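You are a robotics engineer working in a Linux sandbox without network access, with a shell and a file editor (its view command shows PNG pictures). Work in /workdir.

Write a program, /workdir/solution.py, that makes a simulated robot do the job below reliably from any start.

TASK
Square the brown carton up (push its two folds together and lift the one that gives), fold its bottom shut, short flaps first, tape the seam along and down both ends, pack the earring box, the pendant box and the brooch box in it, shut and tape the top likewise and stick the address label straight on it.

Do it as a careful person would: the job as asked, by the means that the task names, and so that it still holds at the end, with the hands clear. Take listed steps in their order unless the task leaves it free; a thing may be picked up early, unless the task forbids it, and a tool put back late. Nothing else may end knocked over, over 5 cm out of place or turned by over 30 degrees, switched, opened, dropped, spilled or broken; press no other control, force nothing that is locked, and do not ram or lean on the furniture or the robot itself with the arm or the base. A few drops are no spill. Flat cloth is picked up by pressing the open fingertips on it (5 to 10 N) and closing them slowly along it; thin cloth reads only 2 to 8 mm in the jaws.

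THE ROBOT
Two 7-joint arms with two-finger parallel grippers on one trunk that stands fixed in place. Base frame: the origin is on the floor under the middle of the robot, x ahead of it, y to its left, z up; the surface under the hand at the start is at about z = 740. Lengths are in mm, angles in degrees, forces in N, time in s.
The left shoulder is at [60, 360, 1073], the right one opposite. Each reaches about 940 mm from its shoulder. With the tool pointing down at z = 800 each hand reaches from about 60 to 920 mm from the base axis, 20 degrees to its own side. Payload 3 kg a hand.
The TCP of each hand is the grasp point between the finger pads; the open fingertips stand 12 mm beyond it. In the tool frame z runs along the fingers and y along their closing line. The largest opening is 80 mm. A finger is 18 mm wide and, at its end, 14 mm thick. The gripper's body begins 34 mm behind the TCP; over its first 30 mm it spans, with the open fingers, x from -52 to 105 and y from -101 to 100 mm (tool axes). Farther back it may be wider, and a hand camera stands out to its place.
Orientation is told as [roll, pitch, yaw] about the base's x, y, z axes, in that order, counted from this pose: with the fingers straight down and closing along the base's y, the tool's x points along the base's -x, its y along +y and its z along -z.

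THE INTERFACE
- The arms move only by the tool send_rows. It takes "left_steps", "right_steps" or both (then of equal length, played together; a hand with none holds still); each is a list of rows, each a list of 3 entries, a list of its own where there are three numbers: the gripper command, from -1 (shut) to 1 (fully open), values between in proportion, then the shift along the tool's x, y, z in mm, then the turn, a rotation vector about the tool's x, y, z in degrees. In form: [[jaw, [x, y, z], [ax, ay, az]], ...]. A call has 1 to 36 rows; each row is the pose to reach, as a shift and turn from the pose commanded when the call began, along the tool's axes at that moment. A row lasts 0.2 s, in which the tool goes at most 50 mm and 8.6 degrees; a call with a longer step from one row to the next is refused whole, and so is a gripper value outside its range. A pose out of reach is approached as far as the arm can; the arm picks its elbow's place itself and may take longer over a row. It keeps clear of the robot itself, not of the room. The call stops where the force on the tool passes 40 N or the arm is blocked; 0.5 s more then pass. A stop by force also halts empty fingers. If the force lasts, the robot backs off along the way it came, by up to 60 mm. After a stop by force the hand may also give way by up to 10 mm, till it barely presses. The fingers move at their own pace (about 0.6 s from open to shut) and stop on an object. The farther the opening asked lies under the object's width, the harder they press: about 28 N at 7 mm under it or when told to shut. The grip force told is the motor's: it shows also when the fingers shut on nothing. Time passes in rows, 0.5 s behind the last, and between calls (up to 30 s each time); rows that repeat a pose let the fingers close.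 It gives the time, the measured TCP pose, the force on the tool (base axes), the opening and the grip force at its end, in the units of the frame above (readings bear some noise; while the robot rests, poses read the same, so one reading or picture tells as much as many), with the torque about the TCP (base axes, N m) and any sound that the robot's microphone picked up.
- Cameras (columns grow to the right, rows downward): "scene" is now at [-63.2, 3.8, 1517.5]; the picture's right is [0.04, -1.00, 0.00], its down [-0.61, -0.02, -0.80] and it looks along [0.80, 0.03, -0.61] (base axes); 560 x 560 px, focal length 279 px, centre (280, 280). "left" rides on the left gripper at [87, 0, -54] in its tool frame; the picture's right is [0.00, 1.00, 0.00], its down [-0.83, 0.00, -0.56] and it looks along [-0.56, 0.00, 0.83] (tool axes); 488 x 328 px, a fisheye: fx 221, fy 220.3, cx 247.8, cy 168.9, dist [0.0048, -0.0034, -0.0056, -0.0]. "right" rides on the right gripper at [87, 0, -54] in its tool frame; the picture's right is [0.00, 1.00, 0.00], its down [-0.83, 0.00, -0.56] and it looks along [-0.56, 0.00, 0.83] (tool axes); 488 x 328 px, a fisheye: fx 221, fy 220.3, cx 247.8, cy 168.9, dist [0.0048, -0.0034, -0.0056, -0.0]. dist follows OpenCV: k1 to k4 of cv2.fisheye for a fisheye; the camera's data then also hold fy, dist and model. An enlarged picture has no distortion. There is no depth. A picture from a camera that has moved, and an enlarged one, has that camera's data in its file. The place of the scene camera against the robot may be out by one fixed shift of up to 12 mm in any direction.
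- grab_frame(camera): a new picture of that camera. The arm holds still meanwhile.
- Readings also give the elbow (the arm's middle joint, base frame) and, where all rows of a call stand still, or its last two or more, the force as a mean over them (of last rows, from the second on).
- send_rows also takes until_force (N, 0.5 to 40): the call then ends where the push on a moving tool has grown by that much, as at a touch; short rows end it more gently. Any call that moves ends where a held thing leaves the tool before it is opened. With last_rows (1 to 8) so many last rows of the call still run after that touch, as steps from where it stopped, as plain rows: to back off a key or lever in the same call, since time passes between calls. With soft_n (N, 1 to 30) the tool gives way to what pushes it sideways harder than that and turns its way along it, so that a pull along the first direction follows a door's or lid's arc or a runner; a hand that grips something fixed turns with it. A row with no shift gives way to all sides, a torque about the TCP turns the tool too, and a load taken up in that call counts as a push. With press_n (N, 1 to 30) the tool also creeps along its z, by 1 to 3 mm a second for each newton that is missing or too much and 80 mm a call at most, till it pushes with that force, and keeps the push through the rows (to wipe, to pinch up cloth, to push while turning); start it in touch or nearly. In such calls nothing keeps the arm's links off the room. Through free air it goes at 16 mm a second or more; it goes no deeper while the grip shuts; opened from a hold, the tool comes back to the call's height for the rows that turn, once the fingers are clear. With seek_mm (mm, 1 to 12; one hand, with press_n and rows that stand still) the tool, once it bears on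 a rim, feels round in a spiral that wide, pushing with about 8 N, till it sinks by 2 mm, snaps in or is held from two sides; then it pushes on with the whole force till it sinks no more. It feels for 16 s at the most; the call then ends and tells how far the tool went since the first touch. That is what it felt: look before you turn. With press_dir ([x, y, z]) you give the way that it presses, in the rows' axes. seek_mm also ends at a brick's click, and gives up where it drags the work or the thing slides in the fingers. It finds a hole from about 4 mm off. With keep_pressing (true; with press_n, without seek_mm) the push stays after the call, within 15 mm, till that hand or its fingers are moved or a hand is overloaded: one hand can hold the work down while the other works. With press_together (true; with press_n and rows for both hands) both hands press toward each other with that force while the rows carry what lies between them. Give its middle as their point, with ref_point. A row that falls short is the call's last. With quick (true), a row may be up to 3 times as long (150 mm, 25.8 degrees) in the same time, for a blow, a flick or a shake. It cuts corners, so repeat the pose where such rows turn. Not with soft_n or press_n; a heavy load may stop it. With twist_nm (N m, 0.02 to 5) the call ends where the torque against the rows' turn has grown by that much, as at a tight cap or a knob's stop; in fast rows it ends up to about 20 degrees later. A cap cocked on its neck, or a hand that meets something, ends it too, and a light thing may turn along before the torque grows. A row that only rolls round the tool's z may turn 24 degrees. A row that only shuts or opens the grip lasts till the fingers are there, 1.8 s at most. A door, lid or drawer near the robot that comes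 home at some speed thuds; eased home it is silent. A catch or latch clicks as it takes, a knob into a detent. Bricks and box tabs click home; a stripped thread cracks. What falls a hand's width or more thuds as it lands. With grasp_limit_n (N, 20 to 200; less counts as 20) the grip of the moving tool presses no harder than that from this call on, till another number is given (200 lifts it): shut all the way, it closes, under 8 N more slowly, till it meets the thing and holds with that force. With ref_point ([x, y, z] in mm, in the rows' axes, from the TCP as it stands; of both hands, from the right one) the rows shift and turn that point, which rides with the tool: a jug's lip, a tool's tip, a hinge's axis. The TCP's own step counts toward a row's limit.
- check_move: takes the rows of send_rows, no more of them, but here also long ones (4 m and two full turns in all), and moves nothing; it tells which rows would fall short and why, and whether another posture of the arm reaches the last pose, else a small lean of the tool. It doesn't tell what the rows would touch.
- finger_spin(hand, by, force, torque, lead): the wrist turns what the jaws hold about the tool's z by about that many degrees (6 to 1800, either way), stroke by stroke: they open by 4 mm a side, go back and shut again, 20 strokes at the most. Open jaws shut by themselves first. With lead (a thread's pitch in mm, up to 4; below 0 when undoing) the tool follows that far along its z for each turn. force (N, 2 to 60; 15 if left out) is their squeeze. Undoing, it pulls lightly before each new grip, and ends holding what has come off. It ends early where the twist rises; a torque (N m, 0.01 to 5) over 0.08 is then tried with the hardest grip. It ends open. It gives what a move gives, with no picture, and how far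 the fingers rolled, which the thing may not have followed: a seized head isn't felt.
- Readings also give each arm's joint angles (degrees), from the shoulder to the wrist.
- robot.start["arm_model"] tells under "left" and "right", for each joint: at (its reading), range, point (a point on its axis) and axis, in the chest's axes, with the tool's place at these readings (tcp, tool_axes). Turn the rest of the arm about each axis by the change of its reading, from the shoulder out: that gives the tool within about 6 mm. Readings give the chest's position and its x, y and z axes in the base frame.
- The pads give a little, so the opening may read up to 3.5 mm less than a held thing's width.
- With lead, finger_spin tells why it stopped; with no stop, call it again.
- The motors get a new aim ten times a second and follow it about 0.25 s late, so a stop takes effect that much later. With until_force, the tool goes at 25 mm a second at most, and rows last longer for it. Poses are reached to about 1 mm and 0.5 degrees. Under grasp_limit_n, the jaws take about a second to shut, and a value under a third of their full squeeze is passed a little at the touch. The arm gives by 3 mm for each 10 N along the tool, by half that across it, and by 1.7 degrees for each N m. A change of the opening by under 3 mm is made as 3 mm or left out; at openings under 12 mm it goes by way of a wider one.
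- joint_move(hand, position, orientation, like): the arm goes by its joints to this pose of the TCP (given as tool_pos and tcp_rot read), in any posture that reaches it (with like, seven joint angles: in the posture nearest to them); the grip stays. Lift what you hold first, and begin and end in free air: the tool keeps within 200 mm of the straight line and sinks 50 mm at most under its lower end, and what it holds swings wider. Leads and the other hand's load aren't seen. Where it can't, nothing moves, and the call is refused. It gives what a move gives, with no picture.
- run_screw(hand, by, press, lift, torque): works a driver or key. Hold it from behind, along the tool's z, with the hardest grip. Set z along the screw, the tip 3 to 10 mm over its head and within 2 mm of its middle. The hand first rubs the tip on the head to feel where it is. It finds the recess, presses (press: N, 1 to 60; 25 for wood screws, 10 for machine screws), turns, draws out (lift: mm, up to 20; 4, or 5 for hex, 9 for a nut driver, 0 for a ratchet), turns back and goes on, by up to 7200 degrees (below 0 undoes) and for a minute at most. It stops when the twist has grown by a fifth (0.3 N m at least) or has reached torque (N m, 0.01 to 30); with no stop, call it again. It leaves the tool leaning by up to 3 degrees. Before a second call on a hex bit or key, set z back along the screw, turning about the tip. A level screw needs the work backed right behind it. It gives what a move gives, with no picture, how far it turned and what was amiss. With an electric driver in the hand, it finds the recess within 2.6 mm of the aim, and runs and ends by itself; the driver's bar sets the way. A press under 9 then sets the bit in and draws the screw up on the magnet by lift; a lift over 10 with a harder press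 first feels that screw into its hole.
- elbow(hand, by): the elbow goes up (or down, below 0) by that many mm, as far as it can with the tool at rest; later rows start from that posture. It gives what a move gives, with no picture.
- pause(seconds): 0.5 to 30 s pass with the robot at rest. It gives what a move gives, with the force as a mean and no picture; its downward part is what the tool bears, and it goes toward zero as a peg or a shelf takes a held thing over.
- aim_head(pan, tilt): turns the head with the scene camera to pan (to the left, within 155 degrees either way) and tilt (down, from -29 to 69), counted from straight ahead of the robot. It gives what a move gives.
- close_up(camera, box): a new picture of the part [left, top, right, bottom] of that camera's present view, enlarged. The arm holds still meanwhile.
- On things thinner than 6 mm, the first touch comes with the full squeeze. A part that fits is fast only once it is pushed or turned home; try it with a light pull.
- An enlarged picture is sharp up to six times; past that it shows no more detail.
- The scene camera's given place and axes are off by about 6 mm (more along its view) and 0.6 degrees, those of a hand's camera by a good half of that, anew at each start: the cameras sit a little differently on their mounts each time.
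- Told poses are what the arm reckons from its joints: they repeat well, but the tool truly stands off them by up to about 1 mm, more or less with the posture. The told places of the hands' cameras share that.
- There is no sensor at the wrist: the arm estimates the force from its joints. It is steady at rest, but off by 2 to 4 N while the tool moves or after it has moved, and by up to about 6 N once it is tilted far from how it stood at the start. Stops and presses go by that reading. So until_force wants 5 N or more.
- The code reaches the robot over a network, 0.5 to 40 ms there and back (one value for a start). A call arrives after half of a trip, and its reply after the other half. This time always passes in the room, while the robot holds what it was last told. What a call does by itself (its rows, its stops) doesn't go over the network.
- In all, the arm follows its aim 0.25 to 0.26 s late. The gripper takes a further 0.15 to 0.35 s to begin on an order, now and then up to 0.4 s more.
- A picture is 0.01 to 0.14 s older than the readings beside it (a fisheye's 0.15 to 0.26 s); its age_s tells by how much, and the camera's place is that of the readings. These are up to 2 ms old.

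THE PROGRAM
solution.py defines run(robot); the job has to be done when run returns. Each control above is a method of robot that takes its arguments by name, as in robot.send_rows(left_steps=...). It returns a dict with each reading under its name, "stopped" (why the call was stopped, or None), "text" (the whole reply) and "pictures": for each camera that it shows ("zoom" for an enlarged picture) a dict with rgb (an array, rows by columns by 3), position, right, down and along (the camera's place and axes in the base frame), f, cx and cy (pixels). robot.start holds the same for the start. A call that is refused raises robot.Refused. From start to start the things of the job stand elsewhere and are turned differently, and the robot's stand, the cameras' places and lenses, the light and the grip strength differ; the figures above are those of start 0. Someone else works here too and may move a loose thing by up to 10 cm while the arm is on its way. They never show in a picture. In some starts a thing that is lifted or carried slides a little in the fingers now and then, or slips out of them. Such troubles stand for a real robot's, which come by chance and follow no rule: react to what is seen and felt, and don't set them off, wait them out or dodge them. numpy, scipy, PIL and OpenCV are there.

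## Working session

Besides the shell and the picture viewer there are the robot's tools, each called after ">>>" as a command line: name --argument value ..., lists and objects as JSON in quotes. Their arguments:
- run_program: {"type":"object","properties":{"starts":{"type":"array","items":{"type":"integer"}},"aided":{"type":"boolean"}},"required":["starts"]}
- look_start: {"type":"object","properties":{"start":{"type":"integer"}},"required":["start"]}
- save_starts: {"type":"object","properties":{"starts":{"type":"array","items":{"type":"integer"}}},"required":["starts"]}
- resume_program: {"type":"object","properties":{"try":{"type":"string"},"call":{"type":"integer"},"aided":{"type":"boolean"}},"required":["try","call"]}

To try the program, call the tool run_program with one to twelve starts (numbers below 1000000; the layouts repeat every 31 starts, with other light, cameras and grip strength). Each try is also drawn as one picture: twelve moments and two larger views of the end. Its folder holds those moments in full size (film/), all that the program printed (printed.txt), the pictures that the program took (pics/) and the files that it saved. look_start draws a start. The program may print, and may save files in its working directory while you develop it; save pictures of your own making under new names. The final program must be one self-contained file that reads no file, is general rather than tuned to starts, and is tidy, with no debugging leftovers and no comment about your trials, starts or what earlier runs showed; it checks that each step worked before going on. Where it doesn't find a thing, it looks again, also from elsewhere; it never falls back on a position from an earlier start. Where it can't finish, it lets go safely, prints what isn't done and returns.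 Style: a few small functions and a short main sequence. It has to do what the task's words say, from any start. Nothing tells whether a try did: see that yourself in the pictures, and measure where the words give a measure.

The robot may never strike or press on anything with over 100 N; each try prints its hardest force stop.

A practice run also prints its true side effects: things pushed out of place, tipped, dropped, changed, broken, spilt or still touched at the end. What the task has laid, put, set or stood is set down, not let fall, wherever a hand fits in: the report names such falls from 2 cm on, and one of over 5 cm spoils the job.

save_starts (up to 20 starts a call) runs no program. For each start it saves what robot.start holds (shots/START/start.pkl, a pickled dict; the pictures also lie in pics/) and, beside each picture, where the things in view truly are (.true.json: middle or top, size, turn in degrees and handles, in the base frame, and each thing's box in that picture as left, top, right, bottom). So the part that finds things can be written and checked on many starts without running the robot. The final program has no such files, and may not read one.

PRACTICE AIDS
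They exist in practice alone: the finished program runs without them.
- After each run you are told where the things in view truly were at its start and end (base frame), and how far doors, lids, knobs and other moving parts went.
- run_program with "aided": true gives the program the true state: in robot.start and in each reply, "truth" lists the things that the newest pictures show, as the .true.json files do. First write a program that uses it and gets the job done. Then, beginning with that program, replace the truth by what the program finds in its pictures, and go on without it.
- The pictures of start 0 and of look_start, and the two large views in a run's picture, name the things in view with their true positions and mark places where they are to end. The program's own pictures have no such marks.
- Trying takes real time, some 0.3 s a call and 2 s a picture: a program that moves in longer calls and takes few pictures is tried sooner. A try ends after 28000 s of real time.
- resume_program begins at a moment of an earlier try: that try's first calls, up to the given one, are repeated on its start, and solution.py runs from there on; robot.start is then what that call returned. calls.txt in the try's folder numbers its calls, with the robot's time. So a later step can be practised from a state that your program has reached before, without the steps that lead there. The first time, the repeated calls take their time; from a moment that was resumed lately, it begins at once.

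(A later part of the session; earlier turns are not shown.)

```bash
cd /workdir && cat dev/p1_see.py
```

```text
# ------------------------------------------------------------------ shapes

def block(centre, half, R=np.eye(3)):
    """A cuboid as one array: its three axes, its middle and its half sizes."""
    return np.vstack([np.transpose(R), centre, half])


def moved(blocks, R, to):
    blocks = np.array(blocks)
    blocks[:, :4] = blocks[:, :4] @ R.T
    blocks[:, 3] += to
    return blocks


def within(blocks, points):
    """Each point in the axes of each block."""
    return np.einsum('bij,pbj->pbi', blocks[:, :3], points[:, None] - blocks[:, 3])


def distance(blocks, points):
    """From each point to each block, below 0 inside."""
    beyond = np.abs(within(blocks, points)) - blocks[:, 4]
    return np.linalg.norm(np.maximum(beyond, 0), axis=2) + np.minimum(beyond.max(axis=2), 0)


def hidden(blocks, points, eye):
    """Whether a block stands between each point and the eye."""
    start = within(blocks, points)
    way = within(blocks, eye[None]) - start + 1e-9
    ends = (np.multiply.outer([-1, 1], blocks[:, 4] - .2)[:, None] - start) / way
    enter, leave = ends.min(axis=0).max(axis=2), ends.max(axis=0).min(axis=2)
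    return ((enter < leave) & (leave > 0) & (enter < 1)).any(axis=1)


def edge_samples(blocks, step):
    """Points on the free edges: the block's number, then in its axes the place, the edge's way and two faces."""
    samples, eye = [], np.eye(3)
    for n, half in enumerate(blocks[:, 4]):
        for k in np.flatnonzero(half > 10):
            spots = np.linspace(-1, 1, max(3, int(2 * half[k] / step))) * (1 - 4 / half[k])
            samples += [[[n] * 3, np.roll([t, a, b], k) * half, eye[k], eye[k - 2] * a, eye[k - 1] * b]
                        for a, b, t in product((-1, 1), (-1, 1), spots)]
    samples = np.array(samples)
    return samples[(distance(blocks, on_blocks(blocks, samples)[0]) < .8).sum(axis=1) == 1]


def on_blocks(blocks, samples):
    """The samples' places, ways and faces in the base frame."""
    own = blocks[samples[:, 0, 0].astype(int)]
    points, *ways = np.einsum('pki,pij->kpj', samples[:, 1:], own[:, :3])
    return points + own[:, 3], *ways


def sleeve(angle, upper, lower):
    """Walls and flaps of the carton about its middle, the seam along x and the flaps' angles from open."""
    side = heading(angle) * 2 * HALF_WIDTH
    corners = [vec(-HALF_LENGTH, -HALF_WIDTH, 0), vec(HALF_LENGTH, -HALF_WIDTH, 0)]
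    corners += [corners[1] + side, corners[0] + side, corners[0]]
    blocks = []
    for n, (p, q) in enumerate(zip(corners, corners[1:])):
        along, half = unit(q - p), np.linalg.norm(q - p) / 2
        out, height = np.cross(along, UP), HALF_HEIGHT - 3.9 * (n % 2)
        middle = (p + q + out * CARD) / 2
        blocks.append(block(middle, (half, CARD / 2, height), np.c_[along, out, UP]))
        for end, fold in ((UP, upper[n]), (-UP, lower)):
            way = end * cos(fold) - out * sin(fold)
            blocks.append(block(middle + end * height + way * FLAP / 2, (half - SLOT, CARD / 2, FLAP / 2),
                                np.c_[along, np.cross(way, along), way]))
    return blocks


def lying_shape(x, y, yaw, angle=2):
    O, X, Y = place(x, y, yaw)
    return moved(sleeve(angle, [0] * 4, 0), np.c_[X, UP, -Y], O + UP * (HALF_WIDTH + CARD))


def standing_shape(rim, x, y, yaw, *flaps):
    return moved(sleeve(90, flaps, 0 if rim == RIM_BOTTOM_UP else 90), turn(UP, yaw), vec(x, y, rim - HALF_HEIGHT))


def cuboid_shape(size, top, x, y, yaw):
    return block(vec(x, y, top - size[2] / 2), np.divide(size, 2), turn(UP, yaw))[None]


def hand_shape(pose):
    fingers = [block((0, s * (pose.jaw / 2 + half), z), (9, half, length))
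               for s in (-1, 1) for half, z, length in ((7, -2, 14), (12, -25, 9))]
    body = [block((0, 0, -49), (22, 101, 15)), block((0, 0, -82), (31, 101, 18)),
            block((-41, 0, -61), (11, 25, 19)), block((62, 0, -66), (43, 14, 18)), block((0, 0, -180), (48, 48, 80))]
    return moved(fingers + body, pose.R, pose.p)


# ----------------------------------------------------------------- cameras

class View:
    """A picture, with the error of its camera's mount (mm and degrees, in the mount's axes)."""

    def __init__(self, picture, error, hand=None):
        self.picture, self.error, self.maps = picture, error, {}
        self.eye = vec(*picture['position'])
        self.mount = hand.R if hand else np.eye(3)
        self.screen = hand_shape(hand)[:5] + np.outer([0, 0, 0, 0, 1], [2, 2, 2]) if hand else None
        self.rgb = picture['rgb'].astype(np.float32)
        tone = cv2.GaussianBlur(np.log(self.rgb + 20), (0, 0), .9)
        self.slopes = [cv2.Sobel(tone, cv2.CV_32F, 1 - k, k) / 8 for k in (0, 1)]

    def project(self, points, error=None):
        error, pic = self.error if error is None else error, self.picture
        twist = Rotation.from_rotvec(self.mount @ error[3:], degrees=True).as_matrix()
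        seen = (points - self.eye - self.mount @ error[:3]) @ twist @ np.c_[pic['right'], pic['down'], pic['along']]
        off = np.hypot(seen[..., 0], seen[..., 1]) + 1e-9
        if pic.get('model') == 'fisheye':
            angle = np.arctan2(off, seen[..., 2])
            radius = angle * np.polyval([*pic['dist'][::-1], 1], np.minimum(angle, 1.4) ** 2)
        else:
            radius = off / np.maximum(seen[..., 2], 1)
        return (seen[..., :2] * (radius / off)[..., None] * [pic['f'], pic.get('fy', pic['f'])]
                + [pic['cx'] - .5, pic['cy'] - .5])

    def read(self, image, pixels):
        pixels = pixels.astype(np.float32)
        return cv2.remap(image, pixels[..., 0], pixels[..., 1], cv2.INTER_LINEAR)

    def visible(self, blocks, samples):
        """The samples in view, their pixels, their normals, and 1 or -1 where those lead onto or off a lit top."""
        points, ways, one, other = on_blocks(blocks, samples)
        pixels = self.project(points)
        inside = ((pixels > 4) & (pixels < np.subtract(self.rgb.shape[1::-1], 5))).all(axis=1)
        inside &= ~hidden(blocks if self.screen is None else np.vstack([blocks, self.screen]), points, self.eye)
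        normals = (self.project(points + ways) - pixels)[:, ::-1] * [1, -1]
        normals /= np.linalg.norm(normals, axis=1, keepdims=True) + 1e-9
        inwards = -other * (one[:, 2:] > .8) - one * (other[:, 2:] > .8)
        lit = np.sign(((self.project(points + inwards) - pixels) * normals).sum(axis=1))
        return samples[inside], pixels[inside], normals[inside], lit[inside]

    def scale(self, point):
        """Pixels to a mm at that point."""
        return self.picture['f'] / np.linalg.norm(point - self.eye)

    def colours(self, points):
        return self.read(self.rgb, self.project(points))

    def plan(self, z, corner, size):
        """The picture as seen from above on the plane z, a pixel to a mm, rows along x."""
        return self.colours(np.dstack([*np.indices(size), np.zeros(size)]) + vec(*corner, z))

    def edge_strength(self, pixels, normals, lit):
        """From 0 to 1: how clear an edge with each normal is at that row of pixels."""
        dx, dy = (self.read(slope, pixels) for slope in self.slopes)
        nx, ny = normals.T[:, :, None, None]
        across, along = dx * nx + dy * ny, dx * ny - dy * nx
        clear = np.maximum(np.linalg.norm(across, axis=2) - np.linalg.norm(along, axis=2), 0)
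        clear *= across.sum(axis=2) * lit[:, None] >= 0
        return clear / (clear + .05)

    def edge_maps(self, blur):
        """Edge strengths for normals 15 degrees apart, widened by blur pixels."""
        if blur not in self.maps:
            pixels = np.dstack(np.indices(self.rgb.shape[:2])[::-1])
            maps = (self.edge_strength(pixels, heading(a)[None, :2], vec(1)) for a in range(0, 360, 15))
            self.maps[blur] = np.array([cv2.GaussianBlur(cv2.dilate(m, np.ones((blur,) * 2)), (0, 0), blur / 3)
                                        for m in maps])
        return self.maps[blur]

    def search(self, shape, pose, reach, index=2, changes=(0,)):
        """The pose that meets most edges, up to reach mm away and with one of its numbers changed."""
        step = np.clip(reach / 10, 2, 6)
        grid = np.array([(x, y, 0) for x, y in product(np.arange(-reach, reach + 1, step), repeat=2)])
        maps, best = self.edge_maps(int(step * self.scale(vec(*pose[:2], TABLE)) / 2) * 2 + 1), (-np.inf, pose)
        for change in changes:
            tried = pose + np.eye(len(pose))[index] * change
            blocks = shape(*tried)
            samples, _, normals, lit = self.visible(blocks, edge_samples(blocks, 14))
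            pixels = self.project(on_blocks(blocks, samples)[0] + grid[:, None]).round().astype(int)
            u, v = np.clip(pixels, 0, np.subtract(self.rgb.shape[1::-1], 1)).transpose(2, 0, 1)
            way = np.round(bearing(normals.T) / 15).astype(int) % 24
            strength = np.maximum(maps[way, v, u] * (lit >= 0), maps[way - 12, v, u] * (lit <= 0))
            score = (strength - .3) @ (1 + abs(lit))
            if score.max() > best[0]:
                best = score.max(), np.r_[tried[:2] + grid[score.argmax(), :2], tried[2:]]
        return best[1]

    def match(self, blocks, reach):
        """Pairs each visible edge sample with the likeliest edge of the picture within reach mm."""
        samples, pixels, normals, lit = self.visible(blocks, edge_samples(blocks, 7))
        if not len(samples):
            return Match(samples, pixels, normals, lit, lit)
        span = max(2., reach * self.scale(blocks[0, 3]))
        offsets = np.arange(-span, span + .1, .25)
        line = pixels[:, None] + normals[:, None] * offsets[:, None]
        tangents = (normals[:, ::-1] * [1, -1])[:, None]
        strength = np.mean([self.edge_strength(line + tangents * k, normals, lit) for k in (-2, 0, 2)], axis=0)
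        strength = cv2.GaussianBlur(strength, (7, 1), 0)
        peaks = np.zeros_like(strength)
        peaks[:, 1:-1] = strength[:, 1:-1] * (strength[:, 1:-1] >= np.maximum(strength[:, :-2], strength[:, 2:]))
        pick = np.arange(len(samples)), (peaks * np.exp(-(offsets / span) ** 2)).argmax(axis=1)
        off = offsets[pick[1]] / span
        return Match(samples, line[pick], normals, peaks[pick] * (1 + abs(lit)) / np.sqrt(1 + (2.5 * off) ** 2),
                     (peaks[pick] > .25) & (abs(off) < .7))


def refine(shape, pose, views, errors=()):
    """Fits a shape's pose, and the given camera errors, to the views' edges; also gives the share of edges met."""
    n, first = len(pose), np.concatenate([pose, *errors])
    usual = np.r_[pose, np.zeros(6 * len(errors))]
    spread = np.r_[[20, 20, 10], [6] * (n - 3), [6, 6, 6, .4, .4, .4] * len(errors)]

    def unpack(values):
        for k, error in enumerate(errors):
            error[:] = values[n + 6 * k:n + 6 * k + 6]
        return shape(*values[:n])

    def misses(values):
        blocks = unpack(values)
        return np.concatenate([(values - usual) / spread] + [
            ((view.project(on_blocks(blocks, m.samples)[0]) - m.pixels) * m.normals).sum(axis=1) * m.weight / 2
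            for view, m in zip(views, matches)])
    values = first
    for reach in (8, 8, 6, 4, 3, 2, 2):
        matches = [view.match(unpack(values), reach) for view in views]
        values = least_squares(misses, values, x_scale=spread, max_nfev=3).x
    unpack(values)
    met = np.concatenate([m.met for m in matches])
    return values[:n], met.sum() / max(len(met), 20)


def tint(rgb):
    """Red over green and green over blue, which shade does not change."""
    return -np.diff(np.log(rgb + 2), axis=-1)


def peaks(image, count):
    """The highest places of an image, at least 30 pixels apart."""
    image = image.copy()
    for _ in range(count):
        peak = np.unravel_index(image.argmax(), image.shape)
        yield np.array(peak, float)
        cv2.circle(image, (int(peak[1]), int(peak[0])), 30, -9, -1)


# ------------------------------------------------------------------ seeing

class Eyes:
    """Finds things with the three cameras. The arms are parked when a search begins."""

    def __init__(self, arms):
        self.arms, self.robot = arms, arms.robot
        self.errors = {camera: np.zeros(6) for camera in ('scene', LEFT, RIGHT)}
        self.wide = View(self.robot.start['pictures']['scene'], self.errors['scene'])

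    def head(self, point, radius):
        half = radius * self.wide.scale(point)
        middle = np.clip(self.wide.project(point), half, len(self.wide.rgb) - half - 1)
        box = np.r_[middle - half, middle + half].round().astype(int).tolist()
        return keep(self, 'scene', View(self.robot.close_up(camera='scene', box=box)['pictures']['zoom'], self.errors['scene']))

    def hand(self, hand):
        self.arms.now.update(self.robot.pause(seconds=.5))
        picture = self.robot.grab_frame(camera=hand)['pictures'][hand]
        return keep(self, hand, View(picture, self.errors[hand], self.arms.measured(hand, self.arms.width(hand))))

    def looks(self, point, radius):
        """Views of a place: from the head, then from a free hand above it."""
        yield self.head(point, radius)
        hand = LEFT if point[1] > -100 or self.arms.holding[RIGHT] else RIGHT
        for x, y in ((540, 30), (620, 150)):
            if not self.arms.holding[hand]:
                self.arms.travel({hand: Pose(vec(x, point[1] + SIDE[hand] * y, 1060), DOWN, 80)}, 1040)
                view = self.hand(hand)
                self.arms.park(hand)
                yield view

    def calibrate(self, flat):
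        """Finds the errors of the cameras' mounts from several views of the flat carton."""
        x, y, _ = flat.O + flat.X * 75
        stations = {RIGHT: [(x - 60, y, 970, 180, 0), (x, y - 80, 970, -90, 0), (x - 30, y + 60, 930, 110, 0)],
                    LEFT: [(x - 130, max(y + 130, -90), 990, 180, 15), (x - 60, max(y + 200, -70), 970, 100, 20)]}
        views = []
        for hand, stops in stations.items():
            for *p, camera, lean in stops:
                self.arms.travel({hand: Pose(vec(*p), axes(leaning(-EY, lean), heading(camera)), 80)}, 970)
                views.append(self.hand(hand))
            self.arms.park(hand)
        views.append(self.head(vec(x, y, TABLE), 270))
        for error in self.errors.values():
            error[:] = 0
        seen = [view.search(lying_shape, vec(*flat.O[:2], bearing(flat.X)), 40, 2, (-2, 0, 2)) for view in views]
        pose = np.median(seen[:-1], axis=0)
        self.errors['scene'][:2] = pose[:2] - seen[-1][:2]
        pose, share = refine(lying_shape, pose, views, self.errors.values())
        told(self, 'calibrated', pose, share); log(*[e.round(1).tolist() for e in self.errors.values()])
        return share > .75 and np.ptp(seen[:-1], axis=0).max() < 25

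    def lying(self, guess, angles):
        """The carton on its front wall and the angle of its short walls, which is near one of angles."""
        for view in self.looks(guess.O + guess.X * 60 + UP * 40, 330):
            for reach, turns in ((20, range(-4, 5, 2)), (150, range(-39, 40, 3))):
                pose = vec(*guess.O[:2], bearing(guess.X), 0)
                pose = view.search(lying_shape, view.search(lying_shape, pose, 20, 3, angles), reach, 2, turns)
                pose, share = refine(lying_shape, view.search(lying_shape, pose, 6, 3, range(-4, 5)), [view])
                told(self, 'lying', pose, share)
                if share > .6:
                    return place(*pose[:3]), pose[3]
        raise Failed('the lying carton is not to be seen')

    def standing(self, guess, flaps):
        """The standing carton and the angles of its upper flaps, which are expected near flaps."""
        shape = partial(standing_shape, guess.O[2])
        for view in self.looks(guess.O - UP * 40, 230):
            for reach, turns, swing in ((20, range(-6, 7, 2), 20), (120, range(-90, 91, 4), 90)):
                pose = view.search(shape, vec(*guess.O[:2], bearing(guess.X), *flaps), reach, 2, turns)
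                for k in range(3, 7):
                    pose = view.search(shape, pose, 0, k, [a for a in range(-swing, swing + 1, 5) if pose[k] + a < 105])
                pose, share = refine(shape, view.search(shape, pose, 6, 2, (-1, 0, 1)), [view])
                told(self, 'standing', pose, share, guess.O[2])
                if share > .55:
                    return place(*pose[:3], guess.O[2]), pose[3:]
        raise Failed('the standing carton is not to be seen')

    def table_edge(self):
        """The y of the table's left edge."""
        plan = self.head(vec(700, 200, TABLE), 380).plan(TABLE, (580, 0), (300, 520))
        tone = np.log(cv2.GaussianBlur(plan, (0, 0), 1.5) + 20)
        steps = np.median(np.linalg.norm(tone[:, 8:] - tone[:, :-8], axis=2), axis=0)[150:]
        return 154 + int(np.argmax(steps > steps.max() / 2))

    def cuboid(self, view, size, top, likeness, turns):
        """The best fit of a cuboid where the colour on the plane of its top is likest, and its share of edges."""
        corner, shape = vec(500, -280), partial(cuboid_shape, size, top)
        table = view.plan(TABLE, (560, 0), (320, 180)).reshape(-1, 3)
        plan = cv2.GaussianBlur(view.plan(top, corner, (460, 720)), (0, 0), 1.5)
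        like = likeness(plan, np.median(table[table.any(axis=1)], axis=0)).astype(np.float32)
        like = cv2.blur(like, (int(min(size[:2]) * .7),) * 2) - cv2.blur(like, (int(max(size[:2]) * 2.4),) * 2)
        fits = [refine(shape, view.search(shape, vec(*corner + peak, 0), 20, 2, turns), [view])
                for peak in peaks(like, 3) if like[tuple(peak.astype(int))] > max(.12, like.max() / 2)]
        return max(fits, key=lambda fit: fit[1], default=(None, 0))

    def box(self, view, name):
        kind = BOXES[name]

        def likeness(rgb, table):
            off = np.linalg.norm(tint(rgb) - tint(table) - kind.tint, axis=2)
            return np.exp(-(off / .09) ** 2) * (rgb[..., 1] > 1.15 * table[1])
        pose, share = self.cuboid(view, kind.size, TABLE + kind.size[2], likeness, range(0, 180, 6))
        told(self, name, pose, share)
        return pose if share > .62 else None

    def boxes(self, names):
        """The x, y and yaw of each named box on the table."""
        found = {}
        for view in self.looks(vec(720, 100, TABLE), 360):
            poses = {name: self.box(view, name) for name in names if name not in found}
            found.update({name: pose for name, pose in poses.items() if pose is not None})
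            if len(found) == len(names):
                return {name: found[name] for name in names}
        raise Failed('not to be seen: ' + ', '.join(name for name in names if name not in found))

    def box_below(self, hand, name, guess):
        """A box as the hand that is about to take it sees it."""
        view, shape = self.hand(hand), lambda *at: box_shape(name, at)
        pose, share = refine(shape, view.search(shape, guess, 12, 2, range(-8, 9, 2)), [view])
        told(self, name, pose, share)
        if share < .6:
            raise Stopped(f'the {name} is no longer where it was')
        return pose

    def label(self):
        """The label on its feeder, X pointing away from the end that overhangs."""
        def likeness(rgb, table):
            return rgb.min(axis=2) > 1.9 * table[1]
        for view in self.looks(vec(820, 120, FEEDER_TOP), 280):
            pose, share = self.cuboid(view, LABEL, FEEDER_TOP, likeness, range(-48, 49, 4))
            told(self, 'address label', pose, share)
            if share > .7:
                return place(*pose, FEEDER_TOP)
        raise Failed('the label is not to be seen')

    def gun_below(self):
        """From the right hand: the pose that takes the lying tape gun by its handle, or None."""
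        view, corner, parts = self.hand(RIGHT), vec(480, -800), {}
        for part, z in (('handle', 785), ('hub', 798)):
            r, g, b = view.plan(z, corner, (540, 470)).transpose(2, 0, 1)
            red = ((r > 2.3 * g) & (r > 2 * b) & (r > 50)).astype(np.uint8)
            count, numbers = cv2.connectedComponents(cv2.morphologyEx(red, cv2.MORPH_OPEN, np.ones((5, 5))))
            for blob in sorted((np.argwhere(numbers == k) + corner for k in range(1, count)), key=len):
                if len(blob) > 600:
                    spread, ways = np.linalg.eigh(np.cov(blob.T))
                    if (spread[1] > 5 * spread[0]) == (part == 'handle'):
                        parts[part] = vec(*blob.mean(axis=0), 0), vec(*ways[:, 1], 0)
        if len(parts) < 2:
            return None
        (middle, along), (hub, _) = parts['handle'], parts['hub']
        along *= np.sign((hub - middle) @ along)
        grip = middle + along * ((hub - middle) @ along - 77)
        told(self, 'red tape gun', np.r_[(grip + along * 38 + np.cross(UP, along) * 15.5)[:2], bearing(along)], (hub - middle) @ np.cross(UP, along))
        return Pose(grip + UP * 769, axes(-UP, -along), 52)

    def gun(self):
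        """The pose that takes the tape gun; the right hand ends above it."""
        for x, y in ((680, -550), (640, -450), (640, -650), (760, -500)):
            self.arms.travel({RIGHT: Pose(vec(x, y, 1020), DOWN, 52)}, 1020)
            grip = self.gun_below()
            while grip:
                self.arms.move({RIGHT: shifted(grip, UP * 200 - grip.R[:, 0] * 20)})
                last, grip = grip, self.gun_below()
                if grip and np.linalg.norm(grip.p - last.p) < 15:
                    return grip
        raise Failed('the tape gun is not to be seen')
```

```bash
cd /workdir && cat dev/p2_do.py
```

```text
# ---------------------------------------------------------------- squaring

def drag_flat(arms, flat, goal):
    """Slides the flat carton to the work place under the right fingertips, towards the robot first."""
    def pressing(at, depth):
        return Pose(at.O + at.X * 75 + UP * (24.5 - depth), axes(-UP, at.X), 60)
    start, end = pressing(flat, 5), pressing(goal, 5)
    arms.travel({RIGHT: pressing(flat, -15)}, 900)
    arms.move({RIGHT: start}, 4)
    arms.move({RIGHT: [shifted(start, EX * (end.p - start.p)[0]), end]}, 10, 2)
    arms.shift(RIGHT, UP * 20, 5)


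def raise_fold(arms, flat):
    """Pushes the two folds together and lifts the right one, which gives."""
    O, X, Y = flat

    def hands(angle, push):
        lean = np.clip(angle - 20, 0, 42)
        R = axes(leaning(X, lean), X)
        left = O + X * (push - HALF_LENGTH) + UP * (1.5 + lean * .155) - R @ vec(9, 0, 12)
        right = (O + X * (HALF_LENGTH + 9 - push + 2 * HALF_WIDTH * cos(angle) + CARD * sin(angle))
                 + UP * (14 + 2 * HALF_WIDTH * max(0, sin(angle) - .035)))
        return Pose(left, R, 80), Pose(right, axes(-UP, X), 80)
    left, right = hands(0, -8)
    arms.travel({LEFT: shifted(left, UP * 30), RIGHT: shifted(right, UP * 30)}, 900)
    arms.move({LEFT: left, RIGHT: right}, 10)
    arms.move(both([hands(0, 13)] * 3), 4)
    note(arms, 'pushed')
    arms.move(both(hands(a, np.interp(a, [8, 20, 40, 80], [13, 7, 3, 2])) for a in range(4, 77, 4)), 6)
    note(arms, 'raised')
    arms.move({RIGHT: [hands(a, -1)[1] for a in range(68, 19, -8)]}, 10)
    arms.move({RIGHT: shifted(arms.aim[RIGHT], X * 15 + UP * 10), LEFT: shifted(arms.aim[LEFT], UP * 15 - X * 8)}, 10)
    note(arms, 'let go')


def break_creases(arms, flat, rest):
    """Bends the walls past square, so that they spring back less."""
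    O, X, Y = flat

    def stop(angle, push=2):
        lean = np.clip(angle - 22, 20, 58)
        R = axes(leaning(X, lean), X)
        height = 2 + max(18 * sin(lean), 61 * sin(lean) - 55 * cos(lean) + 3)
        return Pose(O + X * (push - HALF_LENGTH - CARD / sin(angle)) + UP * height - R @ vec(9, 0, 12), R, 80)

    def straddle(angle, press):
        wall = X * cos(angle) + UP * sin(angle)
        fold = O + X * HALF_LENGTH + UP * CARD + wall * (2 * HALF_WIDTH - press)
        fingers, half = leaning(-X, min(50, 90 - angle / 2)), max(angle, 80) / 2
        return Pose(fold + fingers * ((18 * cos(half) - CARD) / sin(half) - 12), axes(fingers, -Y), 36)
    grip = straddle(rest, 0)
    arms.travel({RIGHT: shifted(grip, X * 20 + UP * 50), LEFT: shifted(stop(rest), UP * 20 - X * 8)}, 0)
    arms.move({RIGHT: [shifted(grip, X * 15), grip], LEFT: stop(rest, 0)}, 10)
    arms.move(both((stop(a), straddle(a, np.interp(a, [60, 80], [0, 3]))) for a in range(30, 81, 10)), 8, 4)
    arms.move({LEFT: stop(86), RIGHT: straddle(86, 4)}, 4)
    press = 4
    for _ in range(3):      # the table's friction takes over from the left hand
        note(arms, 'press %.1f' % press)
        press += np.clip((24 - arms.force(RIGHT)[2]) / 3, -3, 4)
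        arms.move({RIGHT: straddle(86, press)}, 3)
    note(arms, 'anchored %.1f' % press)
    arms.shift(LEFT, (UP - X) * 30, 10)
    arms.shift(LEFT, UP * 130 - X * 150, 35)
    note(arms, 'left off')
    for a in (95, 105, 115, 125, 135):
        arms.move({RIGHT: straddle(a, np.interp(a, [95, 135], [press, 2]))}, 8, 4)
        note(arms, a)
    note(arms, 'over')
    arms.move({RIGHT: [straddle(a, -2) for a in range(125, 74, -10)]}, 10, 4)
    note(arms, 'back')
    arms.shift(RIGHT, (X + UP * .7) * 45, 10)
    note(arms, 'rest')


def both(pairs):
    """Pairs of left and right poses as ways for the two hands."""
    return dict(zip((LEFT, RIGHT), zip(*pairs)))


def palms(left, right, across):
    """Level hands whose fingertips touch two points from either side; across runs from left to right."""
    towards_robot = np.cross(across, UP)
    return tuple(Pose(point - way * 12, axes(way, towards_robot), 16)
                 for point, way in ((left, across), (right, -across)))


def roll_over(arms, across, middle, lift, goal):
    """Lifts what the hands squeeze, turns its near side up and sets its middle down at goal."""
    held = arms.aim[LEFT], arms.aim[RIGHT]

    def carried(angle, at, gap=0):
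        Q = turn(across, -angle)
        return [Pose(at + Q @ (p - middle - R[:, 2] * gap), Q @ R, jaw) for p, R, jaw in held]
    top, over = middle + UP * lift, vec(goal[0], goal[1], middle[2] + lift)
    arms.move(both([carried(0, top)] + [carried(90 * k, top + (over - top) * k) for k in np.arange(1, 19) / 18]), 12)
    note(arms, 'rolled')
    arms.move(both([carried(90, goal + UP * 8)]), 12)
    arms.move(both([carried(90, goal), carried(90, goal, 12)]), 3)
    arms.move(both([carried(90, goal, 40)]), 12)
    note(arms, 'set down')


def stand_up(arms, flat, rest, goal):
    """Squeezes the lying sleeve square and stands it on its top flaps."""
    O, X, Y = flat

    def squeeze(angle, push):
        wall, out = X * cos(angle) + UP * sin(angle), X * sin(angle) - UP * cos(angle)
        left = O + UP * CARD - X * (HALF_LENGTH - push) + wall * 97 - out * CARD - UP * 21.5
        right = O + UP * CARD + X * (HALF_LENGTH - push) + wall * 143 + out * CARD - UP * 21.5
        return palms(left + UP * 43, right, X)
    left, right = squeeze(rest, -35)
    arms.travel({LEFT: left, RIGHT: right}, 930)
    arms.move(both([squeeze(rest, -5)]), 15)
    arms.move(both([squeeze(rest, 1)] + [squeeze(a, 2) for a in np.linspace(rest, 90, 5)[1:]] + [squeeze(90, 8)]), 4)
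    note(arms, 'squeezed')
    roll_over(arms, X, O + UP * (CARD + HALF_WIDTH), 85, vec(*goal, RIM_BOTTOM_UP - HALF_HEIGHT + 1))


def flip(arms, carton):
    """Turns the carton from bottom up to upright, in two quarter turns by its long walls."""
    O, X, Y = carton
    end, wall = HALF_LENGTH + CARD, HALF_WIDTH + CARD
    middle = vec(O[0], O[1], RIM_BOTTOM_UP - HALF_HEIGHT)
    on_end = vec(O[0] + 35, O[1], TABLE + end)
    upright = vec(O[0], O[1], RIM_UPRIGHT - HALF_HEIGHT)
    for start, grip, lift, goal in ((middle, middle, 65, on_end), (on_end, on_end - X * 30 + UP * 10, 40, upright)):
        def squeeze(push):
            return palms(grip + Y * (wall - push), grip - Y * (wall - push), -Y)
        arms.travel(dict(zip((LEFT, RIGHT), squeeze(-35))), 900)
        arms.move(both([squeeze(-5)]), 15)
        arms.move(both([squeeze(7)]), 3)
        note(arms, 'squeezed')
        roll_over(arms, -Y, start, lift, goal + UP * .5)


# ------------------------------------------------------------------- flaps

def folding(crease, inwards, camera, angle, radius, lean, jaw, finger=1):
    """The pose in which the leading (1) or trailing (-1) fingertip holds a flap at an angle from upright."""
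    fingers = leaning(inwards, lean)
    closing = inwards * cos(lean) + UP * sin(lean)
    outer = UP * sin(angle) - inwards * cos(angle)
    tip = crease + radius * (inwards * sin(angle) + UP * cos(angle)) + outer * (CARD + 6.75 * abs(closing @ outer))
    return Pose(tip - closing * finger * (jaw / 2 + 6.75) - fingers * 12, axes(fingers, camera), jaw)


def fold_short_flaps(arms, carton, furthest=174):
    """Both at once, far past level, from where they spring back to level. The seam lies across the table."""
    O, X, Y = carton

    def hands(angle):
        return [folding(O + end * HALF_LENGTH - UP * 3.9, -end, -Y, angle, 38, min(45, (190 - angle) * .7), 64)
                for end in (-X, X)]
    left, right = hands(-25)
    arms.travel({LEFT: shifted(left, UP * 40 - X * 45), RIGHT: shifted(right, UP * 40 + X * 45)}, O[2] + 110)
    arms.move(both([(left, right)]), 20)
    arms.move(both(hands(a) for a in [*range(0, 161, 10), furthest, furthest]), 5, 4)
    note(arms, 'over')
    arms.move(both(hands(a) for a in range(150, 69, -20)), 6, 4)
    arms.move({LEFT: shifted(arms.aim[LEFT], UP * 80 - X * 50), RIGHT: shifted(arms.aim[RIGHT], UP * 80 + X * 50)})
    note(arms, 'rest')


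def spread_long_flaps(arms, carton):
    """Bends both long flaps outwards, to let a hand in. The seam points ahead."""
    O, X, Y = carton

    def hands(angle):
        return [folding(O + side * (HALF_WIDTH + CARD), side, -X, angle, 56, -35, 56, -1) for side in (Y, -Y)]
    left, right = hands(-8)
    arms.travel({LEFT: shifted(left, UP * 45), RIGHT: shifted(right, UP * 45)}, O[2] + 130)
    arms.move(both([(left, right)]), 12)
    arms.move(both(hands(a) for a in range(0, 101, 10)), 6)
    note(arms, 'spread')
    arms.move(both(hands(a) for a in range(80, 19, -20)), 10)
    arms.move({hand: shifted(arms.aim[hand], UP * 40) for hand in SIDE})
    note(arms, 'rest')


def fold_long_flaps(arms, carton, spread):
    """Both at once, to level; they spring back half way. The seam points ahead."""
    O, X, Y = carton

    def hands(angle):
        return [folding(O + side * HALF_WIDTH + X * 15, -side, -X, angle, 45, 48, 70) for side in (Y, -Y)]
    left, right = hands(-spread - 22)
    arms.travel({LEFT: shifted(left, (UP + Y) * 45), RIGHT: shifted(right, (UP - Y) * 45)}, O[2] + 110)
    arms.move(both([(left, right)]), 15)
    arms.move(both(hands(a) for a in [*np.arange(-spread, 91, 10), 98]), 6)
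    note(arms, 'shut')
    arms.move(both(hands(a) for a in (75, 55, 35)), 10)
    arms.move({LEFT: shifted(arms.aim[LEFT], (UP + Y) * 45), RIGHT: shifted(arms.aim[RIGHT], (UP - Y) * 45)})
    note(arms, 'rest')


def swivel(arms, carton, outwards, reach, spread, goal):
    """Pinches the near flap and slides the carton to goal, turning that flap to the left."""
    along = outwards * sin(spread) + UP * cos(spread)
    inner = UP * sin(spread) - outwards * cos(spread)
    pinch = Pose(carton.O + outwards * reach + along * 66 - inner * CARD / 2,
                 axes(-along, np.cross(outwards, UP)), 44)
    arms.travel({LEFT: shifted(pinch, along * 45)}, carton.O[2] + 120)
    arms.move({LEFT: pinch}, 12)
    if not 1 < arms.grip(LEFT, 0) < 6:
        raise Stopped('the flap is not between the fingers')
    way = []
    for k in np.arange(1, 25) / 24:
        Q, middle = turn(UP, wrap(90 - bearing(outwards)) * k), carton.O + (vec(*goal, carton.O[2]) - carton.O) * k
        way.append(Pose(middle + Q @ (pinch.p - carton.O) + UP * min(1, 12 * (1 - k)), Q @ pinch.R, 0))
    arms.move({LEFT: way}, 10)
    note(arms, 'turned')
    arms.grip(LEFT, 30)
    arms.shift(LEFT, Q @ along * 45)


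# ---------------------------------------------------- taking, putting down

def take(arms, hand, pose, jaw, width):
    """Goes down to a pose and shuts the fingers to jaw on a thing of that width."""
    arms.move({hand: shifted(pose, UP * 35)}, 20)
    arms.move({hand: pose}, 5, until_force=10)
    if abs(arms.grip(hand, jaw) - width) > 4 or not arms.holding[hand]:
        raise Stopped('nothing of the right width is between the fingers')
    arms.source[hand] = pose
    arms.shift(hand, UP * 15, 8)


def put_down(arms, hand, pose, height):
    shut = pose._replace(jaw=arms.aim[hand].jaw)
    arms.move({hand: arms.route(hand, shifted(shut, UP * 25), height)}, 25)
    arms.attempt({hand: shifted(shut, UP * .5)}, 5, until_force=10)
    arms.grip(hand, pose.jaw)
    arms.shift(hand, UP * 70)


# ------------------------------------------------------------------ taping

def gun_at(carton, x, z, tilt, y=0):
    """The right hand's pose with the gun's roller x along the seam and z over the shut flaps."""
    O, X, Y = carton
    handle = UP * cos(tilt) - X * sin(tilt)
    return Pose(O + X * x + Y * y + UP * (z + 2) + handle * 182 + np.cross(Y, handle) * 36, axes(Y, handle), 0)


def hold_long_flaps(arms, carton):
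    """The left fingers get astride both long flaps and press them down."""
    O, X, Y = carton

    def astride(angle, press=0):
        return Pose(O - X * 80 + UP * (12 + CARD + 60 * cos(angle) - press), axes(-UP, -X),
                    min(80, 2 * (HALF_WIDTH - 60 * sin(angle) + CARD * cos(angle))))
    arms.travel({LEFT: astride(30, -25)}, O[2] + 110)
    arms.move({LEFT: [astride(a) for a in range(30, 91, 4)] + [astride(90, 10)]}, 5)
    note(arms, 'held')
    if arms.force(LEFT)[2] > 26:
        raise Stopped('the long flaps do not go down')


def tape_seam(arms, carton):
    """Up the far end, along the seam and down the near end, while the left hand holds the flaps down."""
    O, X, Y = carton

    def gun(*at):
        return gun_at(carton, *at)
    arms.move({RIGHT: [gun(60, 20, 0, -200), gun(140, 0, -10, -110), gun(140, -50, -10)]}, 25)
    arms.heard = ''
    arms.move({RIGHT: gun(114, -50, -10)}, 4)
    note(arms, 'far end')
    for at in ((115, -40, -10), (115, -20, -10), (115, -3, -10), (112, 3, -6), (106, 7, -1), (98, 8, 3), (80, 8, 3), (40, 9, 3)):
        arms.heard = ''
        arms.move({RIGHT: gun(*at)}, 4, 3)
        log('     ', at, (arms.measured(RIGHT, 0).p - arms.aim[RIGHT].p).round(1), arms.force(RIGHT).round(), arms.heard[:150])
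    note(arms, 'on top')
    arms.shift(LEFT, UP * 30, 6)
    arms.shift(LEFT, Y * 170 + UP * 20, 35)
    arms.move({RIGHT: [gun(10, 9, 15), gun(-100, 9, 15), gun(-105, 8, 45)]}, 6, 5)
    note(arms, 'along')
    R = axes(leaning(-Y, 30), Y)
    hold = Pose(O + X * 30 + Y * 45 + UP * 2 - R @ vec(-9, 0, 12), R, 80)
    arms.move({LEFT: [shifted(hold, UP * 50), shifted(hold, UP * 8)]}, 20)
    arms.move({LEFT: shifted(hold, -UP * 6)}, 4)
    arms.move({RIGHT: [gun(-112, 9, 50), gun(-120, 8, 55), gun(-126, 2, 60), gun(-128, -6, 62), gun(-127, -14, 62),
                       gun(-121, -14, 62), gun(-121, -60, 62)]}, 4, 3)
    note(arms, 'near end')
    arms.move({RIGHT: gun(-122, -60, 40)}, 4, 3)
    note(arms, 'cut')
    arms.move({RIGHT: gun(-160, -60, 40)}, 4)
    arms.move({RIGHT: gun(-160, -40, 30, -150), LEFT: shifted(hold, UP * 50)}, 15)


# --------------------------------------------------------------- labelling

def pinching(tip, along, slope, jaw):
    """Fingers one above the other that point along a level way and slope down to tip."""
    fingers = leaning(along, 90 - slope)
    return Pose(tip - fingers * 12, axes(fingers, np.cross(UP, along)), jaw)


def take_label(arms, label):
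    """Pinches the end that overhangs the feeder and peels the label off."""
    tip = label.O - label.X * 42

    def at(back, up, jaw):
        return pinching(tip - label.X * back + UP * up, label.X, 42, jaw)
    arms.travel({LEFT: at(40, 50, 34)}, 960)
    arms.move({LEFT: [at(30, 8, 34), at(0, 2, 34)]}, 8)
    arms.move({LEFT: [at(0, 2 + k, 34 - 4.25 * k) for k in range(1, 9)]})
    arms.grip(LEFT, 0)
    note(arms, 'shut', 'address')
    arms.move({LEFT: [at(2, 30, 0), at(12, 55, 0), at(35, 100, 0)]}, 5)
    note(arms, 'peeled', 'address')


def lay_label(arms, carton):
    """Sets the label's free end on the left flap and lays the rest down, while the right hand holds the carton."""
    O, X, Y = carton
    end = O + UP * 2 + X * 57 + Y * 33

    def at(rise, slope, above=0, jaw=0):
        return pinching(end + (UP * sin(rise) - X * cos(rise)) * 98 + UP * above, X, slope, jaw)
    hold = Pose(O + X * 70 - Y * 45 + UP * 4 - leaning(Y, 30) * 12, axes(leaning(Y, 30), X), 0)
    arms.travel({LEFT: at(42, 30, 25), RIGHT: shifted(hold, UP * 15)}, 1000)
    arms.move({RIGHT: shifted(hold, -UP * 6)}, 4)
    arms.move({LEFT: [at(42, 30), at(30, 30), at(18, 38), at(9, 45)]}, 5, 3)
    note(arms, 'laid', 'address')
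    arms.holding[LEFT] = False
    arms.move({LEFT: at(9, 45, 5, 14)}, 1)
    arms.shift(LEFT, -X * 40, 3)
    arms.move({hand: shifted(arms.aim[hand], UP * 60) for hand in SIDE}, 10)
    note(arms, 'up', 'address')


def dab_label(arms, label):
    """Presses the label on all over with the left fingertips."""
    def at(x, up, jaw):
        return Pose(label.O + label.X * x + UP * (12 + up), axes(-UP, -label.X), jaw)
    arms.travel({LEFT: at(46, 15, 0)}, 950)
    for jaw, way in ((0, 1), (22, -1), (44, 1)):
        arms.move({LEFT: [at(x * way, up, jaw) for x in np.linspace(46, -46, 6) for up in (6, -5, -5, -5, 6)]}, 8)
    arms.shift(LEFT, UP * 50)
```

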